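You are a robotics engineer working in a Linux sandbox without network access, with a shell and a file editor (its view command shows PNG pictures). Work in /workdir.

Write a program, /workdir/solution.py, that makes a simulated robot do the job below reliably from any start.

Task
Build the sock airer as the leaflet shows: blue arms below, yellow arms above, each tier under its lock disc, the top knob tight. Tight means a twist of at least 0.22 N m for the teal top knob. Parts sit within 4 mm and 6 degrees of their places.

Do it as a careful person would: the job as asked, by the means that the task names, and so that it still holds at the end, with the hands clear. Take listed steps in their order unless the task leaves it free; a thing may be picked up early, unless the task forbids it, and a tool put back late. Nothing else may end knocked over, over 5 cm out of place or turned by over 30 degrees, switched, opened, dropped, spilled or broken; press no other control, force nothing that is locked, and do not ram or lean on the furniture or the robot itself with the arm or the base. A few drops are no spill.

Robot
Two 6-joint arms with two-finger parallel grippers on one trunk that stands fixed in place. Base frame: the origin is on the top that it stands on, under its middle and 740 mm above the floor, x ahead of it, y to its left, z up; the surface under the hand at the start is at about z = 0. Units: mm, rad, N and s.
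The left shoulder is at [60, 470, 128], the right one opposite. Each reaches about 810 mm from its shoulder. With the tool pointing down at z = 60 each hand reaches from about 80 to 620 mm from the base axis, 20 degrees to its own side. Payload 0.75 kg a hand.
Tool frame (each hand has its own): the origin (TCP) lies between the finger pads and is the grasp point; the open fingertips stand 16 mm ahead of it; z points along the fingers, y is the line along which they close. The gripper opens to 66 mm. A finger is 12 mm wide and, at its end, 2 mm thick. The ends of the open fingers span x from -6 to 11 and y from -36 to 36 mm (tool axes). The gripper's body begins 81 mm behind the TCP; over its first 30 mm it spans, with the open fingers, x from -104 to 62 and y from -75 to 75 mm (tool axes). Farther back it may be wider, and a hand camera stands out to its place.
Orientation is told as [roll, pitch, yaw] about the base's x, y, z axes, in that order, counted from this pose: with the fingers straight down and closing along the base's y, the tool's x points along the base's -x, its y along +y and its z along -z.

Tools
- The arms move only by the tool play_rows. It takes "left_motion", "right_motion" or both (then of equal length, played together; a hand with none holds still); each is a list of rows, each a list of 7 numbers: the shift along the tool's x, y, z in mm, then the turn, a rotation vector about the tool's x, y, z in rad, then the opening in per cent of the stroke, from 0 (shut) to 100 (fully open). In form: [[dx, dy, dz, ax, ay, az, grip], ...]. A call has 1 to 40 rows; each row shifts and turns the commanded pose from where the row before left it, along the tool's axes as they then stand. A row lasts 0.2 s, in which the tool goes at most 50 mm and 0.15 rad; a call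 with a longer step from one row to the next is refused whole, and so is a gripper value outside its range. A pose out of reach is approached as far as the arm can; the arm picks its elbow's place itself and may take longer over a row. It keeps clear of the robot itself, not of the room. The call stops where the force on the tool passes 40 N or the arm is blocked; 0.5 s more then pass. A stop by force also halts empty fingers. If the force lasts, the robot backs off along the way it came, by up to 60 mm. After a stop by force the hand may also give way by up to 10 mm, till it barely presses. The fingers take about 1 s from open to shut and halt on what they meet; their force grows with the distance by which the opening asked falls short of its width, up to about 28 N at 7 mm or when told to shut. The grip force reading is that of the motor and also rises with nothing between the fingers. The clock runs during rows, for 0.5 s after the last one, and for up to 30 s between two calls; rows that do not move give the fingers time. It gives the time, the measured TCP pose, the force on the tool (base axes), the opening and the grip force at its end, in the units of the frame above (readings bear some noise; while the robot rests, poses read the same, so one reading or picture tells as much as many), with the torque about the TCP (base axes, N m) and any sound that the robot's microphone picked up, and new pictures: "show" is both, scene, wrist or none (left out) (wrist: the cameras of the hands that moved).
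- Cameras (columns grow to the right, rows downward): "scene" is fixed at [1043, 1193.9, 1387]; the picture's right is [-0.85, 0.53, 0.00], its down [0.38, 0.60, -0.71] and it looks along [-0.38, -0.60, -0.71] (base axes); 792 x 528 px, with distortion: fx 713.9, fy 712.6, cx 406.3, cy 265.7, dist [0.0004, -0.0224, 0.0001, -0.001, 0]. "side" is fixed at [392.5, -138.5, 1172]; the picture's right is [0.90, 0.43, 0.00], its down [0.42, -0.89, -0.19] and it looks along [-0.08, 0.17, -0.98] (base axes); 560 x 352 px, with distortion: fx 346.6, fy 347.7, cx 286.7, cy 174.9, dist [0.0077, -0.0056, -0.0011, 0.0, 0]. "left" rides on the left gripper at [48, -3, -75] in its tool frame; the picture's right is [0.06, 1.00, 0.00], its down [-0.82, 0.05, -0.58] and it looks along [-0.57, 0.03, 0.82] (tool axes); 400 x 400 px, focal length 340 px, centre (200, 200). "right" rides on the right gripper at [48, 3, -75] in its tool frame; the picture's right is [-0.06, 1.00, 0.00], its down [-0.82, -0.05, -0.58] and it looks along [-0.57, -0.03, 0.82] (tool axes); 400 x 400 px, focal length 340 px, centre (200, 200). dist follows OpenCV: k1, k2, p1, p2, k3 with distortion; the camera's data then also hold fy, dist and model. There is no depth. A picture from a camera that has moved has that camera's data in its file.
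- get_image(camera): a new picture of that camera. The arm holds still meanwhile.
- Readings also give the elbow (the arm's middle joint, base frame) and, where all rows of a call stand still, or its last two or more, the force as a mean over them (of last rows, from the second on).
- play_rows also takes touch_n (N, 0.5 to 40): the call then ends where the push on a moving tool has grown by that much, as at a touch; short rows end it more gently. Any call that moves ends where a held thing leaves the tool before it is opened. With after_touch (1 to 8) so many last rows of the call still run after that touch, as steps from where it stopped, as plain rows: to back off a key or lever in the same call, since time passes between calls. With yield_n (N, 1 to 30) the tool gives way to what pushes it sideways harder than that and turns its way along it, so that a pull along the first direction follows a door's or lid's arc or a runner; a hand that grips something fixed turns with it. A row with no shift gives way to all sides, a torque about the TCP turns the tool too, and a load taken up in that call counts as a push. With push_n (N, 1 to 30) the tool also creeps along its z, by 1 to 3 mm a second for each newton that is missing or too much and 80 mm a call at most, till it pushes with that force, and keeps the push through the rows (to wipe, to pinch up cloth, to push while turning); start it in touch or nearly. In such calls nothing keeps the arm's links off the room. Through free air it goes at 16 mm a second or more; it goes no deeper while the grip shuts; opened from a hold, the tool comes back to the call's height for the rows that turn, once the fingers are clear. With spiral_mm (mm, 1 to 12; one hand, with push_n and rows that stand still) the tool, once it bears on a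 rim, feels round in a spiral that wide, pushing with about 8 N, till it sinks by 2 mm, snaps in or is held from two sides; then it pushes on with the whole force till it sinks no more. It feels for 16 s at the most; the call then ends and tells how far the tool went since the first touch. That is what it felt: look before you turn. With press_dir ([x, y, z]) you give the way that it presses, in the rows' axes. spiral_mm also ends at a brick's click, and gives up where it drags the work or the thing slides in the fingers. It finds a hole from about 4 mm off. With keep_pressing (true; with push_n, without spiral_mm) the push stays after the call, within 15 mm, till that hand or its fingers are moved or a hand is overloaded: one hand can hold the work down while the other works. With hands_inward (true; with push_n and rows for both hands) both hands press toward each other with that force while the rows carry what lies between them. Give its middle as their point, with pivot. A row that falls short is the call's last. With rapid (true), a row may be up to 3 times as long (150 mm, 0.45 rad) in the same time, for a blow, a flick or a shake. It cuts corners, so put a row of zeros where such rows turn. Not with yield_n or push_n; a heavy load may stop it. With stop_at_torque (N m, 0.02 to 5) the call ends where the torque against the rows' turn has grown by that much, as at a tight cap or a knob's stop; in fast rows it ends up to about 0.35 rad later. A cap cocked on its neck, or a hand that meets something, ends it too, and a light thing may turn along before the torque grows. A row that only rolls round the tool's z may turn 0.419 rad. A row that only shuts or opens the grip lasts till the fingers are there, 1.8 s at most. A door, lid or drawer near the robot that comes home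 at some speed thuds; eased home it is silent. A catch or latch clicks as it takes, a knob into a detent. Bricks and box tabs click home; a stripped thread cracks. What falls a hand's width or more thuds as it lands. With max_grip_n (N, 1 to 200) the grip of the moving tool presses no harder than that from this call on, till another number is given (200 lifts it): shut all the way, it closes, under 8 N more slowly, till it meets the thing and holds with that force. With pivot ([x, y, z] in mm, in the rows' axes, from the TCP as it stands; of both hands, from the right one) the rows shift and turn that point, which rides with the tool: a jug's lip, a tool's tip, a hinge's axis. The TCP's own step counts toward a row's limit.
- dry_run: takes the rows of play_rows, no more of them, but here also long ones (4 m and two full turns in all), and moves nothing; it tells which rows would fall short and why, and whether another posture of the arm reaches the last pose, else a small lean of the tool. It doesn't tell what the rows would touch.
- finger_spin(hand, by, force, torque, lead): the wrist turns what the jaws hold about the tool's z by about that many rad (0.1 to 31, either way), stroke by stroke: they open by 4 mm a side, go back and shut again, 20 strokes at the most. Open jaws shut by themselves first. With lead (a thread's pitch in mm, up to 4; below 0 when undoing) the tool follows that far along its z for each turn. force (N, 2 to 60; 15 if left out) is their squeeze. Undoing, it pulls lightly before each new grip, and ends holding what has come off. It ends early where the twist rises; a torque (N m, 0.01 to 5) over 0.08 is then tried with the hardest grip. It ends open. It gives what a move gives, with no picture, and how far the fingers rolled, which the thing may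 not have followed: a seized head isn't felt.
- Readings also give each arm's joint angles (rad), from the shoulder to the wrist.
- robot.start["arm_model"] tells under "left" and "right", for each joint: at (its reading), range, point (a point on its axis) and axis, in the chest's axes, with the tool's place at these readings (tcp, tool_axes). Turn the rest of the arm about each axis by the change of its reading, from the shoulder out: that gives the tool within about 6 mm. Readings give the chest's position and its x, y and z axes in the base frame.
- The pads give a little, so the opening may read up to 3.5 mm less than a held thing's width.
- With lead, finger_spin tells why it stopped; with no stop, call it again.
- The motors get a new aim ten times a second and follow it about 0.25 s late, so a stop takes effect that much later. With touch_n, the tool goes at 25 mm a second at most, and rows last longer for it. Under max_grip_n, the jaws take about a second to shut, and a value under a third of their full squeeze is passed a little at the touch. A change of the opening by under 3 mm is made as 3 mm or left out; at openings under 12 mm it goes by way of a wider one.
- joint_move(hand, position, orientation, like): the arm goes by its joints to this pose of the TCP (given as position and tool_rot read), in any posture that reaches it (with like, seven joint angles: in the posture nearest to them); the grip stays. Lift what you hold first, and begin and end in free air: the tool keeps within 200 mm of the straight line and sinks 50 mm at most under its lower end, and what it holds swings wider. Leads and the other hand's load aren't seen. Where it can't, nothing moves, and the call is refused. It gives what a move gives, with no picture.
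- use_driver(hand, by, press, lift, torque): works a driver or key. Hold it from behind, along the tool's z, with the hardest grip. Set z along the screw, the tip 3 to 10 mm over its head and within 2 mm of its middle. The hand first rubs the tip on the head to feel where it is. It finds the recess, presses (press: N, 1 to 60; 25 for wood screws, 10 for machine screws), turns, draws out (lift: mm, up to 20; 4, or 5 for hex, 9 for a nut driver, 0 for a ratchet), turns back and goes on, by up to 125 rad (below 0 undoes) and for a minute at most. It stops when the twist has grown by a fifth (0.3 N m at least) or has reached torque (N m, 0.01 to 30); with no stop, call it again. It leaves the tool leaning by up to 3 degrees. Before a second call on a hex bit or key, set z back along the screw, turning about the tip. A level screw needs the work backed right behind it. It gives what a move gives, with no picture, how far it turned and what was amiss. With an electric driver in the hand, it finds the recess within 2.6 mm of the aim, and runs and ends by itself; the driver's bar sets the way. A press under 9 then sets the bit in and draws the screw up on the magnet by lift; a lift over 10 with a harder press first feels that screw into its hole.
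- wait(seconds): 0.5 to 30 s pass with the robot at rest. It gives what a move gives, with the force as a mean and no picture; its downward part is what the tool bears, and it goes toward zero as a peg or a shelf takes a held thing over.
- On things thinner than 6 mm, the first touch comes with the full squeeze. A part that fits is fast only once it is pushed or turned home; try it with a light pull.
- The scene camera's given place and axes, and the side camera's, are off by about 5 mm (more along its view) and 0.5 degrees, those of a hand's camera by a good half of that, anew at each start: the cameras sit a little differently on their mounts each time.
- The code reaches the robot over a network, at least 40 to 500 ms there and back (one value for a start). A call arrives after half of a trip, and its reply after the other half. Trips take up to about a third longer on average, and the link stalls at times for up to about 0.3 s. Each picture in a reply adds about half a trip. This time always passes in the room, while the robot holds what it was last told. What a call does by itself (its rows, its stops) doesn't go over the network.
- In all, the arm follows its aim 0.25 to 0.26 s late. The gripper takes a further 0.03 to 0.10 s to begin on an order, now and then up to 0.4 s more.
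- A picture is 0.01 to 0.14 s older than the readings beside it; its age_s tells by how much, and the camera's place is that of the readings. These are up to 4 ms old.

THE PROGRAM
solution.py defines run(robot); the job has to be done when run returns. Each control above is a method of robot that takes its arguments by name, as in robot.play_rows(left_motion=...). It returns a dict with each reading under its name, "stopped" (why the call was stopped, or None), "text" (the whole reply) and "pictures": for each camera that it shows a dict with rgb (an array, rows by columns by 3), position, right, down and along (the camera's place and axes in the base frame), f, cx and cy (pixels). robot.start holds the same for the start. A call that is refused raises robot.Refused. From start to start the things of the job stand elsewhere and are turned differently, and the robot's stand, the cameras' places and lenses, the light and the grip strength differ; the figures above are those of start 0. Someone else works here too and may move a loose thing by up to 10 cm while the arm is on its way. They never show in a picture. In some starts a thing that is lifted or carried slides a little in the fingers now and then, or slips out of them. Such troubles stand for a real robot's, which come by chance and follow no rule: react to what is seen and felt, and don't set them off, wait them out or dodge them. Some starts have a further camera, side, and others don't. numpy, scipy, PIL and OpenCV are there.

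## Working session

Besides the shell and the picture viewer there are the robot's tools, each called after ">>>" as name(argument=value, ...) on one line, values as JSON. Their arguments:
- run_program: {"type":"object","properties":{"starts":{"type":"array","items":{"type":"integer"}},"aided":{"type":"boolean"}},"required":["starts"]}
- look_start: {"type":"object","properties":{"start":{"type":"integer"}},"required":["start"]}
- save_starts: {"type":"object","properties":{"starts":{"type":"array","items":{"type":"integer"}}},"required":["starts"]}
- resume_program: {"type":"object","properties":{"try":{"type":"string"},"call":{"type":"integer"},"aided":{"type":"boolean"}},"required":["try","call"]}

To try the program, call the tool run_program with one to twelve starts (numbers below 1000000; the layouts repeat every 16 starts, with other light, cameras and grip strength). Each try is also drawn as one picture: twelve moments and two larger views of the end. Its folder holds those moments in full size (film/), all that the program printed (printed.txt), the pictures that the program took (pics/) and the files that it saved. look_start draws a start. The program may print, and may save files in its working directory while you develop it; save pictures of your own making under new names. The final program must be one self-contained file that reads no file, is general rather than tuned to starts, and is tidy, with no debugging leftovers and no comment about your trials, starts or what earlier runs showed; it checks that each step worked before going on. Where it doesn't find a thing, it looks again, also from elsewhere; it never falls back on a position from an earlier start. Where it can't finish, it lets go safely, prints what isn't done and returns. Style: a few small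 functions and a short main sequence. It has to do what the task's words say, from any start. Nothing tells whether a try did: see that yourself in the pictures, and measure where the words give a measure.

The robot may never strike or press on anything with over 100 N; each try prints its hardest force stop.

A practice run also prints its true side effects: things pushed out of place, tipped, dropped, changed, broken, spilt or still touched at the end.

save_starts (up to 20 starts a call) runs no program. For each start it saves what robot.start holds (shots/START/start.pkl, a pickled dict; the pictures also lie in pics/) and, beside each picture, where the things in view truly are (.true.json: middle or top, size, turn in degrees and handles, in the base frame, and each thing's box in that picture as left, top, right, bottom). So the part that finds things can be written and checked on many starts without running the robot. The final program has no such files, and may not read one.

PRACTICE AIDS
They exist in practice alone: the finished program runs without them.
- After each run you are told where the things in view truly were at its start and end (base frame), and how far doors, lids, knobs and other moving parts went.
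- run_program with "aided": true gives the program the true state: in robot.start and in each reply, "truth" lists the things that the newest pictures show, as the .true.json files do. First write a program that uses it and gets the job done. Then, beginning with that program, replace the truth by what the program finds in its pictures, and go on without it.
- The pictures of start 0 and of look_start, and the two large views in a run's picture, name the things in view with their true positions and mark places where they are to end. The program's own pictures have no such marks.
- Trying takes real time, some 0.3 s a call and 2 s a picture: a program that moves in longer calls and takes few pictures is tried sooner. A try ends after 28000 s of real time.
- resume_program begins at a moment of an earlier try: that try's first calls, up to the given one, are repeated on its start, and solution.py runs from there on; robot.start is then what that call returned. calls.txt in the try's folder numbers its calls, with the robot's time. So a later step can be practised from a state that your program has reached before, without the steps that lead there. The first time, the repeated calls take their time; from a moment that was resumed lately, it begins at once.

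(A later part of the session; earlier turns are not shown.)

```bash
cd /workdir; cat src/p4_hand.py src/p5_plan.py
```

```text
# ---------------------------------------------------------------- the arms

DOWN = np.diag([-1.0, 1.0, -1.0])
FINGER = np.array([[x, y, z] for xs, ys, z in (((-2, 8.2), (0, 1.5), 16.5), ((-20, 17.5), (5, 24), -30), ((-30, 23), (8, 37), -58))
                   for x in xs for y in ys], float)
JOINT_WEIGHT = np.array([450, 450, 330, 150, 200, 100])
SLACK = spread(0.9, 0.2)
ARM_DOUBT = np.r_[np.array([1.5, 0.6, 0.6, 3, 2.2, 3.5]) * DEG, spread(4, 0.4), 1.5, 1.5, 1.5, 0.3 * DEG, SLACK]


class Linkage:
    """The arm's joints: waist, shoulder, elbow, forearm roll, wrist pitch, wrist roll."""

    def __init__(self, start, side):
        model = start['arm_model'][side]
        point = np.array(model['point'])
        self.shoulder = point[1] + start['chest position']
        self.upper, self.fore, self.tool = norm(point[3] - point[1]), norm(point[5] - point[3]), norm(model['tcp'] - point[5])
        outward = np.cross(model['axis'][1], Z)
        self.crook = np.arctan2((point[3] - point[1]) @ outward, (point[3] - point[1]) @ Z) - model['at'][1]
        self.low, self.high = np.array(model['range'])[[0, 1, 3, 4, 5, 6]].T

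    def chain(self, q):
        """Elbow, wrist, the tool's pose and the six joint axes, for one or many postures."""
        q = np.asarray(q, float)
        waist = spin(2, q[..., 0])
        fore = waist @ spin(1, q[..., 1] + q[..., 2])
        rolled = fore @ spin(2, q[..., 3])
        R = rolled @ spin(1, q[..., 4]) @ spin(2, q[..., 5])
        elbow = self.shoulder + self.upper * (waist @ spin(1, q[..., 1] + self.crook))[..., 2]
        wrist = elbow + self.fore * fore[..., 2]
        T = np.zeros(q.shape[:-1] + (4, 4))
        T[..., :3, :3], T[..., :3, 3], T[..., 3, 3] = R, wrist + self.tool * R[..., 2], 1
        return elbow, wrist, T, np.stack([waist[..., 2], waist[..., 1], waist[..., 1], fore[..., 2], rolled[..., 1], R[..., 2]], -1)

    def forward(self, q):
        return self.chain(q)[2]

    def jacobian(self, q):
        elbow, wrist, T, axes = self.chain(q)
        return np.vstack([np.cross(axes.T, T[:3, 3] - [self.shoulder, self.shoulder, elbow, wrist, wrist, wrist]).T, axes])

    def inverse(self, T):
        """The elbow-up posture for one or many poses; the arm is stretched out where it falls short."""
        to = T[..., :3, 3] - self.tool * T[..., :3, 2] - self.shoulder
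        far = norm(to, axis=-1)
        bend = np.arccos(np.clip((far ** 2 - self.upper ** 2 - self.fore ** 2) / (2 * self.upper * self.fore), -1, 1))
        lean = np.arctan2(norm(to[..., :2], axis=-1), to[..., 2]) - np.arctan2(self.fore * np.sin(bend), self.upper + self.fore * np.cos(bend))
        waist = np.arctan2(to[..., 1], to[..., 0])
        W = spin(1, -lean - bend) @ spin(2, -waist) @ T[..., :3, :3]
        return np.stack([waist, lean - self.crook, bend + self.crook, np.arctan2(W[..., 1, 2], W[..., 0, 2]),
                         np.arccos(W[..., 2, 2].clip(-1, 1)), np.arctan2(W[..., 2, 1], -W[..., 2, 0])], -1)

    def margin(self, q):
        """How far (rad) postures stay from the joints' ends and from a straight elbow or wrist."""
        low = np.maximum(self.low, [-9, -9, self.crook + 0.2, -9, 0.15, -9])
        return np.minimum(q - low, self.high - q).min(-1)


class Hand:
    """One arm with its gripper and camera. Poses are true ones: the arm's own errors are learnt and allowed for."""

    def __init__(self, robot, belief, side):
        self.robot, self.belief, self.side = robot, belief, side
        self.links, self.index = Linkage(robot.start, side), belief.add(ARM_DOUBT)
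        self.motors, self.held, self.other, self.parked, self.stick = None, None, None, False, np.zeros((2, 6))
        self.read(robot.start)
        self.aim, self.aim_known, self.opening = self.links.forward(self.motors), False, self.width
        self.camera = Camera(self, robot.start['pictures'][side])

    def read(self, reply):
        T = pose(reply[self.side + '_position'], Rotation.from_euler('xyz', reply[self.side + '_tool_rot']).as_matrix() @ DOWN)
        motors = self.links.inverse(T)
        if self.motors is not None:
            keep = np.exp(-norm((motors - self.motors) * [3, 3, 3, 1.5, 1.5, 0.7]))
            self.stick *= keep ** 0.3
            self.belief.blur(self.index[-6:], SLACK * np.sqrt(1 - keep ** 2), keep)
        self.motors, self.width, self.reply = motors, reply[self.side + '_grip_width'], reply
        self.force, self.torque = np.array(reply[self.side + '_force']), np.array(reply[self.side + '_ft_torque'])

    def flex(self, q):
        """How the errors of the mount and the links, and the slack, shift and turn the tool."""
        elbow, wrist, T, axes = self.links.chain(q)
        out = T[:3, 3] - self.links.shoulder
        lengths = np.pad(np.c_[unit(elbow - self.links.shoulder), unit(wrist - elbow), axes[:, 1]], ((0, 3), (0, 0)))
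        sag = lever(out)[:, 3:] @ axes[:, 1] * (norm((wrist - self.links.shoulder)[:2]) - 400) / 200
        return np.c_[lever(out), lengths, sag, np.eye(6)]

    def pose(self):
        errors = self.belief.mean[self.index]
        if getattr(self, 'known', (None,))[0] != (errors.tobytes(), self.motors.tobytes()):
            q = self.motors + errors[:6]
            flex = self.flex(q) @ errors[6:]
            self.known = (errors.tobytes(), self.motors.tobytes()), moved(self.links.forward(q), flex[:3], flex[3:])
        return self.known[1].copy()

    def slope(self):
        q, J = self.motors + self.belief.mean[self.index[:6]], np.zeros((6, len(self.belief.mean)))
        J[:, self.index] = np.c_[self.links.jacobian(q), self.flex(q)]
        return J

    def motors_for(self, T):
        errors = self.belief.mean[self.index]
        flex = self.flex(self.links.inverse(T)) @ errors[6:]
        return self.links.inverse(moved(T, -flex[:3], -flex[3:])) - errors[:6]

    def lag(self, q):
        """How far each joint stays off its aim when it has last moved up (row 0) or down (row 1)."""
        out = norm((self.links.chain(q)[1] - self.links.shoulder)[:2])
        return np.array([[-2.7, 0.023 * out - 4.9, 0, -3, -3, -3], [3, 0.08 * out - 4.2, 14, 3, 3, 3]]) / 1000 + self.stick

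    def rows(self, aims):
        """Rows that take the commanded pose through these aims; the robot rounds them, so they are given rounded."""
        rows = []
        for aim in aims:
            start = self.aim
            far, angle = gap(start, aim)
            count = int(max(far / 48, angle / 0.145)) + 1
            for k in range(count):
                step = inv(self.aim) @ between(start, aim, (k + 1) / count)
                shift, turn = step[:3, 3].round(1), turn_of(step).round(4)
                self.aim = self.aim @ pose(shift, turn)
                rows.append([float(v) for v in (*shift, *turn, np.clip(self.opening / 0.66, 0, 100))])
        return rows

    def play(self, aims, **options):
        """Plays the aims; returns why the robot stopped, if it did."""
        lead, rows = self.links.inverse(self.aim) - self.motors, self.rows(aims)
        for k in range(0, len(rows), 40):
            self.read(self.robot.play_rows(**{self.side + '_motion': rows[k:k + 40]}, **options))
            if self.reply['stopped'] or 'out of reach' in self.reply['text']:
                self.aim, self.aim_known = self.links.forward(self.motors + lead), False
                if self.held and 'left the tool' in self.reply['text']:
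                    raise Trouble('the %s has slipped out' % self.held.name)
                return self.reply['stopped'] or 'out of reach'
        return None

    def follow(self, path, learn=0.0, **options):
        """Takes the tool through these poses, aiming each joint beyond its friction; one that need not move is left alone."""
        postures = np.array([self.motors] + [self.motors_for(T) for T in path])
        idle = abs(postures - self.motors).max(0) * JOINT_WEIGHT < 0.35
        aims, way, rest = [], np.sign(postures[-1] - postures[0]), self.links.inverse(self.aim)
        for last, q in zip(postures, postures[1:]):
            way = np.where(abs(q - last) > 3e-4, np.sign(q - last), way)
            aims.append(np.where(idle, rest, q - np.where(way > 0, *self.lag(q))))
        stopped = self.play(self.links.forward(aims), **options)
        if not stopped:
            self.stick += learn * np.clip(self.motors - q, -0.008, 0.008) * np.array([way > 0, way < 0]) * ~idle
        return stopped

    def glide(self, T, step=25, learn=0.0, via=None):
        """Goes straight to a pose, or by way of another, slowing down towards the end."""
        stops, path = [self.pose()] + [via] * (via is not None) + [T], []
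        for start, end in zip(stops, stops[1:]):
            far, angle = gap(start, end)
            count = int(1.5 * max(far / step, angle / 0.1)) + 3
            path += [between(start, end, share) for share in np.sin(np.linspace(0, np.pi / 2, count + 1)[1:])]
        return self.follow(path, learn)

    def miss(self, T, point=(0, 0, 0)):
        """How far a point of the tool's frame is from where it would be with the tool at T."""
        return apply(self.pose(), point) - apply(T, point)

    def reach(self, T, within=1.0, step=25, point=(0, 0, 0), height=0.3):
        """Goes to a pose in free air, and comes down to it anew until the point is there; its height counts for less."""
        run_up = moved(T, 8 * Z + 2.5 * unit(np.cross(T[:3, 3] - self.links.shoulder, Z)))
        for attempt in range(6):
            if self.glide(T, step, 0.4 if attempt == 0 else 0.6, run_up if attempt else None) not in (None, 'out of reach'):
                raise Trouble('the %s hand met something' % self.side)
            note('      reach', attempt, within, self.miss(T, point))
            if norm(self.miss(T, point) * [1, 1, height]) < within + 0.12 * attempt and gap(self.pose(), T)[1] < DEG:
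                return

    def jump(self, T):
        """A move by the joints in free air, after which the commanded pose is known again."""
        aim = self.links.forward(self.motors_for(T))
        angles = Rotation.from_matrix(aim[:3, :3] @ DOWN).as_euler('xyz')
        try:
            self.read(self.robot.joint_move(hand=self.side, position=aim[:3, 3].tolist(), orientation=angles.tolist()))
        except self.robot.Refused as refusal:
            raise Trouble('the %s hand cannot move: %s' % (self.side, refusal))
        self.aim, self.aim_known = aim, True

    def grip(self, opening, **options):
        self.opening = opening
        self.play([self.aim] * 2, **options)

    def fingers(self):
        """Each finger's corners in the tool's frame."""
        return [(FINGER + self.width / 2 * Y) * [1, side, 1] for side in (1, -1)]

    def look(self):
        """A picture; the fingertips in it tell how the camera sits, till that is known."""
        view = View(self.robot.get_image(camera=self.side)['pictures'][self.side], self.camera, np.zeros(self.camera.size, bool))
        if self.belief.cov[self.camera.index, self.camera.index].max() > 0.7 and not self.held:
            view.see([Thing(self.belief, 'finger', FINGERTIP, np.diag([1, side, 1, 1]) @ pose(self.width / 2 * Y), spread(0.15, 0.1), self)
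                      for side in (1, -1)], 0.75)
        view.mask = self.camera.cover(self.fingers())
        return view

# ---------------------------------------------------------------- finding room to move

FINGER_BALLS = np.array([[2.5, 1, 13, 3], [8.5, 1, 13, 3], [1, 4, 3, 5], [9, 4, 3, 5], [-2, 8, -10, 7], [11, 8, -10, 7],
                         [-6, 14, -27, 11], [12, 14, -27, 11], [-10, 19, -50, 15], [20, 19, -50, 15]], float)
BODY_BALLS = np.array([[x, y, -95, 23] for x in (-14, 12) for y in (-56, -28, 0, 28, 56)]
                      + [[44, 0, -90, 20], [-50, 0, -118, 20], [-86, 0, -114, 33], [0, 0, -140, 48], [0, 0, -195, 45]], float)
CHANCE = np.random.default_rng(0)


def tool_turn(yaw, lean):
    """The tool pointing down with its x along this yaw, and its body leaning away from its x."""
    return spin(2, yaw + np.pi) @ spin(1, lean) @ DOWN


def clearance(hand, postures, opening, skip=(), load=True):
    """How far the arm, its gripper and what it holds stay from everything else, for each posture."""
    elbow, wrist, T, _ = hand.links.chain(postures)
    balls = np.vstack([(FINGER_BALLS + [0, opening / 2, 0, 0]) * [1, side, 1, 1] for side in (1, -1)] + [BODY_BALLS])
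    if hand.held and load:
        balls = np.vstack([balls, np.pad(apply(hand.held.local(), hand.held.shape.skin), ((0, 0), (0, 1)))])
    forearm = np.moveaxis(np.linspace(elbow, wrist, 6)[:-1], 0, 1)
    points = np.concatenate([apply(T, balls[:, :3]), forearm], 1)
    radii = np.broadcast_to(np.r_[balls[:, 3], np.full(5, 42)], points.shape[:2])
    room = np.full(points.shape[:2], 40.0)
    for thing in hand.belief.things + hand.belief.fixtures:
        if thing is not hand.held and thing not in skip:
            local, skin = apply(inv(thing.pose()), points), thing.shape.skin
            close = (np.maximum(local - skin.max(0), skin.min(0) - local).max(-1) < radii + 40)
            room[close] = np.minimum(room[close], thing.shape.distance(local[close]) - radii[close])
    return room.min(1)


def between_postures(a, b, step):
    return np.linspace(a, b, 2 + int(norm((b - a) * JOINT_WEIGHT) / step))


def route(hand, goal, wanted=22):
    """Postures that lead to the goal in straight joint moves, well clear of everything, or None."""
    links = hand.links
    ends = np.array([links.inverse(hand.pose()), goal])
    opening = max(hand.width, hand.opening)
    tight = clearance(hand, ends, opening)

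    def free(postures):
        away = norm((postures[:, None] - ends) * JOINT_WEIGHT, axis=2)
        return clearance(hand, postures, opening) > np.minimum(wanted, (tight + 0.12 * away).min(1)) - 2

    if free(between_postures(*ends, 20)).all():
        return ends[1:]
    for count in (150, 600):
        share = CHANCE.uniform(-0.4, 1.4, (count, 1)).clip(0, 1)
        shake = CHANCE.normal(size=(count, 6)) * [0.25, 0.3, 0.3, 0.2, 0.25, 0.5] * CHANCE.uniform(0.15, 1.2, (count, 1))
        shake[:, 4] -= shake[:, 1] + shake[:, 2]
        vias = ends[0] + share * (ends[1] - ends[0]) + shake
        vias = vias[(links.margin(vias) > 0.05) & (links.forward(vias)[:, 2, 2] < -0.4)]
        nodes = np.vstack([ends, vias[free(vias)]])
        cost, sound = norm((nodes[:, None] - nodes) * JOINT_WEIGHT, axis=2) + 80, set()
        for _ in range(count * 2):
            _, before = dijkstra(cost, indices=1, return_predecessors=True)
            path = [0]
            while path[-1] > 1 or path == [0]:
                path.append(before[path[-1]])
            if path[-1] < 0:
                break
            for a, b in zip(path, path[1:]):
                if (a, b) not in sound and not free(between_postures(nodes[a], nodes[b], 20)).all():
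                    cost[a, b] = cost[b, a] = np.inf
                    break
                sound.add((a, b))
            else:
                return nodes[path[1:]]
    return None


def travel(hand, T):
    """Takes the tool to a pose through free air."""
    if not hand.other.parked:
        park(hand.other)
    hand.parked = False
    vias = route(hand, hand.links.inverse(T))
    if vias is None:
        raise Trouble('no free way for the %s hand' % hand.side)
    for via in vias:
        start = hand.links.inverse(hand.pose())
        count = 2 + int(max(norm((via - start) * JOINT_WEIGHT) / 40, abs(via - start).max() / 0.1))
        share = (1 - np.cos(np.linspace(0, np.pi, count + 1)[1:, None])) / 2
        if hand.follow(hand.links.forward(start + share * (via - start))) not in (None, 'out of reach'):
            raise Trouble('the %s hand met something' % hand.side)


def park(hand):
    hand.other.parked, was = True, hand.other.parked
    travel(hand, pose(hand.links.shoulder + [250, 0, 170], DOWN))
    if not hand.aim_known:
        hand.jump(hand.pose())
    hand.parked, hand.other.parked = True, was


def strain(hand, poses, opening, least, **options):
    """A cost for standing at each pose: it grows near the arm's limits and near things, and is infinite beyond them."""
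    postures = hand.links.inverse(poses)
    margin = hand.links.margin(postures)
    cost, ok = np.full(len(poses), np.inf), (margin > 0.03) & (poses[:, 2, 2] < -0.55)
    if ok.any():
        room = clearance(hand, postures[ok], opening, **options)
        cost[ok] = np.where(room > least, 2 * np.exp(-margin[ok] / 0.12) + np.exp(-(room - least) / 5), np.inf)
    return cost


def look_at(hand, point, far, slant=0.0, heading=None):
    """A picture of a point from this far and about this slant from above, the camera on the side of the heading."""
    yaw, lean = (a.ravel() for a in np.meshgrid(np.arange(24) * 15 * DEG, np.arange(-30, 50, 7.5) * DEG))
    poses, mount = np.tile(np.eye(4), (len(yaw), 1, 1)), hand.camera.local()
    poses[:, :3, :3] = tool_turn(yaw, lean)
    sight = mount[:3, :3] @ unit(np.array([0, -0.12, 1]))
    poses[:, :3, 3] = point - poses[:, :3, :3] @ (mount[:3, 3] + far * sight)
    hand.opening = 0 if hand.held else 66
    cost = strain(hand, poses, 66, 25) + 4 * abs(np.arccos(-(poses[:, :3, :3] @ sight)[:, 2]) - slant)
    if heading is None:
        cost += norm((hand.links.inverse(poses) - hand.motors) * JOINT_WEIGHT, axis=1) / 400
    else:
        cost += abs(wrap(yaw - heading))
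    if np.isinf(cost.min()):
        raise Trouble('no place to look from')
    travel(hand, poses[cost.argmin()])
    return hand.look()
```

```bash
cd /workdir; cat src/p6_find.py src/p6b_locate.py
```

```text
# ---------------------------------------------------------------- finding the parts

TABLE = np.array([[-180, -600], [560, 620]])
SWEEP = [(200, 0, 0, 10), (390, 70, 70, 10), (340, 330, -60, 0), (270, 500, 140, 20), (190, 260, 0, 15), (10, 220, 100, 0)]
CELL = 2.0
RACK_PITCH = 44


def likeness(view, colour):
    """How well each pixel has this colour, from 0 to 1."""
    def rise(value, low, high):
        return np.clip((value - low) / (high - low), 0, 1)

    r, g, b = np.moveaxis(view.image + 1, -1, 0)
    hue = (g - b) / np.maximum(r - b, 12)
    view.camera.tints.append(np.median(np.r_[hue[(r > 1.25 * b) & (hue < 0.62) & (r > 60)], 0.45]))
    hue = hue - np.percentile(view.camera.tints, 30)
    return {'pale': rise(b / r, 0.74, 0.86) * rise(b / r, 1.45, 1.3) * rise(g, 50, 70),
            'teal': rise(g / r, 1.1, 1.3) * rise(b / g, 1.18, 1.08),
            'blue': rise(b / r, 1.15, 1.35) * rise(b / g, 1.05, 1.15),
            'yellow': rise(hue, 0.14, 0.28) * rise((g - b) / r, 0.15, 0.25) * rise(r / g, 0.9, 1),
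            'wood': rise(hue, 0.04, 0.1) * rise(b / r, 0.8, 0.72)}[colour].astype(np.float32)


def scan(view, shape, rest):
    """Poses, like rest but for place and yaw, where the picture has the shape's colour and size, and whether it shows it all."""
    solid, eye = shape.solids[0], view.camera.pose()
    middle = apply(rest, solid.middle)
    floor = np.stack(np.meshgrid(*[np.arange(*span, CELL) for span in TABLE.T], [middle[2] + solid.half[2] / 2], indexing='ij'), -1)[:, :, 0]
    pixels = view.project(floor, eye)
    shown = clear_of(view.mask, pixels).astype(np.float32)
    colour = view.sample(pixels, likeness(view, shape.colour)) * shown
    steps = np.arange(-(count := int((norm(solid.half[:2]) + solid.radius + 14) / CELL)), count + 1) * CELL
    j, i, wide, high = cv2.boundingRect((cv2.blur(colour, (4, 4)) > 0.5).astype(np.uint8))
    floor, shown, colour = (a[max(0, i - count):i + high + count, max(0, j - count):j + wide + count] for a in (floor, shown, colour))
    patch = np.stack(np.meshgrid(steps, steps, [0], indexing='ij'), -1)[:, :, 0]
    scores, whole, yaws = [], [], [0.0] if solid.radius else np.arange(0, np.pi, (10 if shape is HOLDER else 4) * DEG)
    for yaw in yaws:
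        out = Solid(-solid.half - 99 * Z, solid.half + 99 * Z, solid.radius).distance(patch @ spin(2, yaw))
        core, band = ((a / a.sum()).astype(np.float32) for a in (out < 0, (out > 2) & (out < 12)))
        inner, outer, inner_shown, outer_shown = (cv2.filter2D(a, -1, k, borderType=0) for a in (colour, shown) for k in (core, band))
        scores.append((inner - outer * inner_shown / (outer_shown + 0.01)) / np.sqrt(inner_shown.clip(0.3)))
        whole.append(outer_shown > (0.985 if shape.period > np.pi else 0.7))
    best, found = np.max(scores, 0), []
    peaks = np.argwhere((best > 0.4) & (best == cv2.dilate(best, np.ones((13, 13)))))
    for i, j in sorted(peaks, key=lambda peak: -best[tuple(peak)])[:8]:
        k = np.argmax([score[i, j] for score in scores])
        found.append((best[i, j], pose(floor[i, j] * [1, 1, 0], yaws[k] * Z) @ pose(-middle * [1, 1, 0]) @ rest, whole[k][i, j]))
    return found


def middle_of(shape, T):
    return apply(T, shape.solids[0].middle)


def vacant(belief, shape, T):
    """Whether the middle of a shape at this pose is clear of all that is known."""
    middle = middle_of(shape, T)
    column = middle + np.outer([-20, 0, 20], Z) * (middle[2] > 25)
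    return all(other.shape.distance(apply(inv(other.pose()), column)).min() > (-1 if other.shape is ROOM else 14)
               for other in belief.things + belief.fixtures[:1])


def poles_seen(view, holder, poles):
    """Tries both ways in which the poles may stand on their holder."""
    belief, tries = view.belief, []
    start = belief.state()
    for side in (35, -35):
        belief.go_back(start)
        for pole in poles:
            pole.put(pose((side if pole.shape is LONG_POLE else -side, 0, 16)), spread([0.7, 0.7, 0.2], [0.2, 0.2, 3]), holder)
        view.see(poles, 0.4, 6)
        tries.append((min(pole.score[0] for pole in poles), belief.state(), [pole.base for pole in poles]))
    worse, better = sorted(tries, key=lambda t: t[0])
    if better[0] < max(0.45, worse[0] + 0.15):
        return False
    belief.go_back(better[1])
    for pole, base in zip(poles, better[2]):
        pole.base = base
    belief.things += poles
    return True


def discover(view, parts):
    """Looks in the picture for those of the parts whose place is not known; returns places worth a better look."""
    belief, leads = view.belief, []
    poles = [part for part in parts if not part.shape.colour and part not in belief.things]
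    for shape in dict.fromkeys(part.shape for part in parts if part.shape.colour):
        missing = [part for part in parts if part.shape is shape and part not in belief.things]
        for score, T, whole in scan(view, shape, pose(50 * Z * (shape.period > np.pi))) if missing else ():
            if missing and vacant(belief, shape, T):
                missing[0].put(T, spread([40, 40, 0.3], [0.3, 0.3, {0: 0, SIXTH: 20}.get(shape.period, 3)]))
                before, least = belief.state(), 0.78 if shape is DISC else 0.5 if shape in (HOLDER, FOOT, DISH, KNOB) else 0.65
                if whole and view.see(missing[:1], least, 12) and (shape is not HOLDER or poles_seen(view, missing[0], poles)):
                    belief.things.append(missing.pop(0))
                    leads += [(0.4, shape, T @ pose(side * RACK_PITCH * Y)) for side in (1, -1) if shape.period > np.pi]
                else:
                    belief.go_back(before)
                    leads.append((score, shape, T))
    return leads


def glance(hands, point, *how):
    """A picture of a point by the nearer hand that can take it, with all known things in it measured."""
    for hand in sorted(hands, key=lambda hand: norm(hand.links.shoulder - point)):
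        try:
            view = look_at(hand, point, *how)
        except Trouble:
            continue
        view.see([thing for thing in hand.belief.things if thing.shape.colour])
        return view
    return None


def confirm(view, part, doubt, wide, about=np.eye(4)):
    """Measures a part that should be in view; if it does not fit well at once, a wider search may find a clearly better fit."""
    start, tries = part.belief.state(), []
    for more, handicap in ((doubt, 0), (doubt + wide, 0.12)):
        part.belief.go_back(start)
        part.loosen(more, about)
        if view.see([part], 0.4 if part.shape is KNOB or not part.shape.colour and part.failures else 0.55):
            tries.append((part.score[0] - handicap, part.belief.state()))
        if part.score[0] > 0.75:
            break
    part.belief.go_back(max(tries, key=lambda t: t[0])[1] if tries else start)
    return bool(tries)


def sweep(hands, lap):
    """Pictures of the whole table; each lap takes them from other sides."""
    for hand, side in zip(hands, (1, -1)):
        for x, y, turn, slant in SWEEP:
            point = np.array([x, side * y, 0.0])
            yield glance([hand], point, 380, slant * DEG, np.arctan2(*(point - hand.links.shoulder)[1::-1]) + side * turn * DEG + 2 * lap)


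def follow_up(hands, parts, leads, visited, count):
    """Pictures of the places that are most likely to hold one of the parts that are missing."""
    belief = hands[0].belief
    for _ in range(count):
        leads[:] = [(score, shape, T) for score, shape, T in leads
                    if any(part.shape is shape and part not in belief.things for part in parts) and vacant(belief, shape, T)]
        if leads:
            visits = [sum(norm(middle_of(shape, T) - point) < 30 for point in visited) for _, shape, T in leads]
            k = np.argmax([lead[0] - 0.3 * n for lead, n in zip(leads, visits)])
            _, shape, T = leads.pop(k) if visits[k] else leads[k]
            visited.append(middle_of(shape, T))
            high = shape is HOLDER
            yield glance(hands, visited[-1] + 70 * high * Z, 330, 20 * DEG * (high or visits[k] > 0), CHANCE.uniform(0, 7) if visits[k] else None)


def search(hands, parts, leads=()):
    """Looks over the table, and closer at all that may be a part, till the place of each part is known. Leads given come first.
    A lap that falls short may have taken a hub for a disc, so the next one seeks the discs anew."""
    belief, leads, visited = hands[0].belief, list(leads), []
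    for lap in range(4):
        belief.things = [thing for thing in belief.things if thing not in parts or thing.shape is not DISC]
        for view in itertools.chain(follow_up(hands, parts, leads, visited, 4), sweep(hands, lap), follow_up(hands, parts, leads, visited, 20)):
            leads += discover(view, parts) if view else []
            missing = [part.name for part in parts if part not in belief.things]
            if not missing:
                return
    raise Trouble('cannot find the ' + ', '.join(missing))


def orient(hands, arms):
    """Turns each arm's frame so that it begins at the end under which the tab is seen."""
    for arm in arms:
        for attempt in range(6):
            if abs(arm.vote) < 0.3:
                heading = yaw_of(arm.pose()) + np.pi / 2 + np.pi * attempt
                view = glance(hands, middle_of(arm.shape, arm.pose()), 350, 35 * DEG, heading)
                for other in arms if view else ():
                    other.vote += tab_vote(view, other)
        if abs(arm.vote) < 0.3:
            raise Trouble('cannot tell the ends of a %s apart' % arm.name)
    for arm in arms:
        if arm.vote < 0:
            arm.put(arm.pose() @ pose(2 * arm.shape.solids[0].middle * X, np.pi * Z), spread([1, 1, 0.3], 0.3))
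            arm.vote *= -1


def tab_vote(view, arm):
    """Sets the arm's ends by a picture from its side, and tells how much more its first end looks like the tab than the other does."""
    T, eye, bar = arm.pose(), view.camera.pose(), arm.shape.solids[0]
    sight, shifts = unit(apply(inv(T), eye[:3, 3]) - bar.middle), np.arange(-14, 14.1)
    ends = np.array([(side * (bar.half[0] + out), 0, 5) for out in (-4, -2, 2, 4) for side in (-1, 1)]) + bar.middle
    pixels = view.project(apply(T, ends + shifts[:, None, None] * X), eye)
    if arm.score[0] < 0.45 or abs(sight[1]) < 0.4 or not clear_of(view.mask, pixels[8:-8]).all():
        return 0.0
    fits = view.sample(pixels, likeness(view, arm.shape.colour)) @ np.repeat([1, -1], 4)
    shift = shifts[fits > fits.max() - 0.5].mean()
    if abs(shift) > 2:
        arm.put(T := T @ pose(shift * X), spread([1.5, 1, 0.3], 0.3))
    tab = np.array([(x, 3.7 * np.sign(sight[1]), z) for x in (-2, 0, 2) for z in (-14, -12, -10)])
    patches = [tab, tab * [-1, 1, 1] + 2 * bar.middle * X, tab * [9, 1.2, 0] + bar.middle - Z]
    tones = np.log(view.sample(view.project(apply(T, patches), eye)).mean(1) + 8)
    first, other = norm((tones - 0.8 * tones.mean(1, keepdims=True))[:2] - (tones[2] - 0.8 * tones[2].mean()), axis=1)
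    return (other - first) / (other + first + 0.1)


def inspect(hands, part):
    """Measures a part, and its turn, from close by; the shiny ones show well only from some sides."""
    for attempt in range(8):
        part.loosen(spread([2, 2, 0.1], [0.1, 0.1, 15 * (part.shape.period == SIXTH)]))
        glance(hands, part.place() + part.shape.top * Z, 135, (20 + 15 * (attempt % 2)) * DEG, 2.4 * attempt if attempt else None)
        if part.score[0] > 0.72 - 0.03 * attempt:
            return
    raise Trouble('cannot see the %s well' % part.name)


def align(hands, thing):
    """Has each hand look at the thing from close by, so that both agree on where it is."""
    for hand in hands:
        hand.belief.blur(hand.index, ARM_DOUBT / 6)
        glance([hand], thing.place() + thing.shape.top * Z, 170, 20 * DEG)

# ---------------------------------------------------------------- finding a part that has fallen or been moved

def rests(shape):
    """The ways in which a shape may come to rest: its turn, how far it may tip about x and y, and points that show from above."""
    first, upright = shape.solids[0], np.eye(3)
    if shape.period > np.pi:
        points = [line((-6, 0, 5), (2 * first.half[0] - 3, 0, 5), 8), line((0, 0, 0), (0, 0, -22), 5)]
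        points += [line(peg.middle + 28 * Z, peg.middle - 12 * Z, 9) for peg in shape.flanks]
        return [(upright, (2, 0.2), np.vstack(points)[:, :3])]
    if shape.colour:
        return [(upright, (0, 0), np.outer([shape.edges[0][0, 2]], Z))]
    return [(upright, (0, 0), np.outer([2 * first.half[2], 2 * first.half[2], shape.top], Z)),
            (spin(1, np.pi / 2) @ spin(2, SIXTH / 2), (0, 0.05), line(0 * Z, shape.top * Z, 10)[:, :3])]


def blobs(view, shape):
    """A map of the spots and ridges that have the shape's colour and thickness and belong to nothing known, with the camera's pose."""
    camera, colour = view.camera, shape.colour or 'pale'
    known = [apply(inv(camera.parent.pose()) @ thing.pose(), solid.skin) for thing in view.belief.near(camera.place(), camera.place(), 350)
             if (thing.shape.colour or 'pale') == colour for solid in thing.shape.solids]
    shown = ~(view.mask | camera.cover(known, 5))
    found, size = likeness(view, colour) * shown, 0.5 * (shape.solids[0].radius or 5)
    return (cv2.GaussianBlur(found, (0, 0), size) - cv2.GaussianBlur(found, (0, 0), 3 * size) - 0.08) * shown, camera, camera.pose()


def best_rest(shape, maps, ruled_out, turn, tip, points):
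    """How well each map shows the pose of this kind that explains them best, and that pose.
    It is sought by its place, height over the table, tips and yaw."""
    centre, corners = points.mean(0), shape.skin[ConvexHull(shape.skin).vertices]

    def poses(state):
        T = np.tile(np.eye(4), (len(state), 1, 1))
        T[:, :3, :3] = R = spin(2, state[:, 5]) @ spin(1, state[:, 4]) @ spin(0, state[:, 3]) @ turn
        T[:, :3, 3] = np.c_[state[:, :2] - (R @ centre)[:, :2], abs(state[:, 2]) - (R[:, 2] @ corners.T).min(1)]
        return T

    def fits(state):
        placed = apply(poses(state), points)
        banned = np.any([other.distance(placed.mean(1)) < 0 for other in ruled_out], 0) | (state[:, :2].clip(*TABLE) != state[:, :2]).any(1)
        shown = [cv2.remap(found, camera.project(placed, eye).astype(np.float32), None, cv2.INTER_LINEAR) for found, camera, eye in maps]
        return np.mean(shown, 2) - banned - abs(state[:, 2]) / 2000

    states = []
    for found, camera, eye in maps:
        odds = found.clip(0).ravel().astype(float) ** 2 + 1e-9
        pixels = np.c_[np.unravel_index(CHANCE.choice(len(odds), 6000, p=odds / odds.sum()), found.shape)[::-1]]
        state = CHANCE.normal(size=(len(pixels), 6)) * [0, 0, 20, *tip, 9]
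        state[::5, 2] *= 6
        probes = apply(poses(state), CHANCE.choice(points, (len(state), 1)))[:, 0]
        rays = np.c_[(pixels - camera.centre) / camera.focal, np.ones(len(pixels))] @ eye[:3, :3].T
        state[:, :2] = (eye[:3, 3] + rays * ((probes[:, 2:] - eye[2, 3]) / rays[:, 2:]) - probes)[:, :2]
        states.append(state[np.argsort(-fits(state).sum(0))[:600 // len(maps)]])
    state = np.vstack(states)
    for size in np.geomspace(1, 0.06, 30):
        tries = state[:, None] + CHANCE.normal(size=(len(state), 10, 6)) * [6, 6, 6, tip[0] / 6, tip[1] / 3, 0.1] * np.linspace(0, size, 10)[:, None]
        scores = fits(tries.reshape(-1, 6)).sum(0).reshape(len(state), -1)
        state = tries[np.arange(len(state)), scores.argmax(1)][np.argsort(-scores.max(1))[:int(20 + 0.85 * len(state))]]
    return fits(state[:1])[:, 0], poses(state[:1])[0]


def verify(hands, part, T):
    """Whether pictures from several sides in a row bear out that the part rests about at T; it may lean on something."""
    hexed, middle = part.shape.period == SIXTH, pose(part.shape.solids[0].middle)
    doubt = spread(5, [2, 2, 20 * (T[2, 2] > 0.7)] if hexed else [5, 5, 5 * (part.shape.period > 0)])
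    wide = spread(3, [15, 15 * (part.shape.period < np.pi), 0] if part.shape.colour else 2)
    part.belief.fixtures.append(Fixture(part.shape, T))
    streak = 0
    for k in range(7):
        if streak == 0:
            part.put(T, 0)
        point = middle_of(part.shape, part.pose()) + 60 * Z * (not part.shape.colour) * T[2, 2]
        view = glance(hands, point, np.clip(270 - 0.4 * point[2], 135, 230), 25 * DEG, 2.4 * k + part.failures)
        seen = view and confirm(view, part, *((0 * doubt, wide / 5) if streak else (doubt, wide)), middle)
        streak = streak + 1 if seen else streak * (streak > 1)
        if streak == 3 or k - streak >= 2 + (k > 1 and part.score[0] > 0.4):
            break
    part.belief.fixtures.pop()
    return streak >= 2


def locate(hands, part):
    """Finds a part however it lies: where it was to rest, or else farther and farther round its last place."""
    point = last = middle_of(part.shape, part.pose()) * [1, 1, 0] + 20 * Z
    rest = part.pose() if part.rest is None else part.rest
    if norm((middle_of(part.shape, rest) - last)[:2]) < 40 and verify(hands, part, rest):
        return part.belief.things.append(part)
    maps, ruled_out, follows, explored = [], [ROOM], 0, 0
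    for k in range(36):
        if view := glance(hands, point, 380, 22 * DEG * (k > 0), 2.4 * k if k else None):
            maps = maps[-7:] + [blobs(view, part.shape)]
        if maps:
            fits, T = max((best_rest(part.shape, maps, ruled_out, *rest) for rest in rests(part.shape)), key=lambda best: best[0].sum())
            point, follows = middle_of(part.shape, T), follows + 1
            note('LOCATE', fits, point, np.arccos(T[2, 2]) / DEG)
            if (fits > 0.1).sum() > 2:
                if verify(hands, part, T):
                    return part.belief.things.append(part)
                ruled_out.append(drum(25, 0, 400, at=point[:2]))
        if not maps or fits.sum() < 0.15 or follows > 3:
            follows, explored = 0, explored + 1
            point = (last + spin(2, 2.4 * explored) @ X * 100 * explored ** 0.5).clip([-50, -550, 0], [480, 550, 99])
    part.put(pose(last), 0)
    raise Trouble('cannot find the ' + part.name)
```

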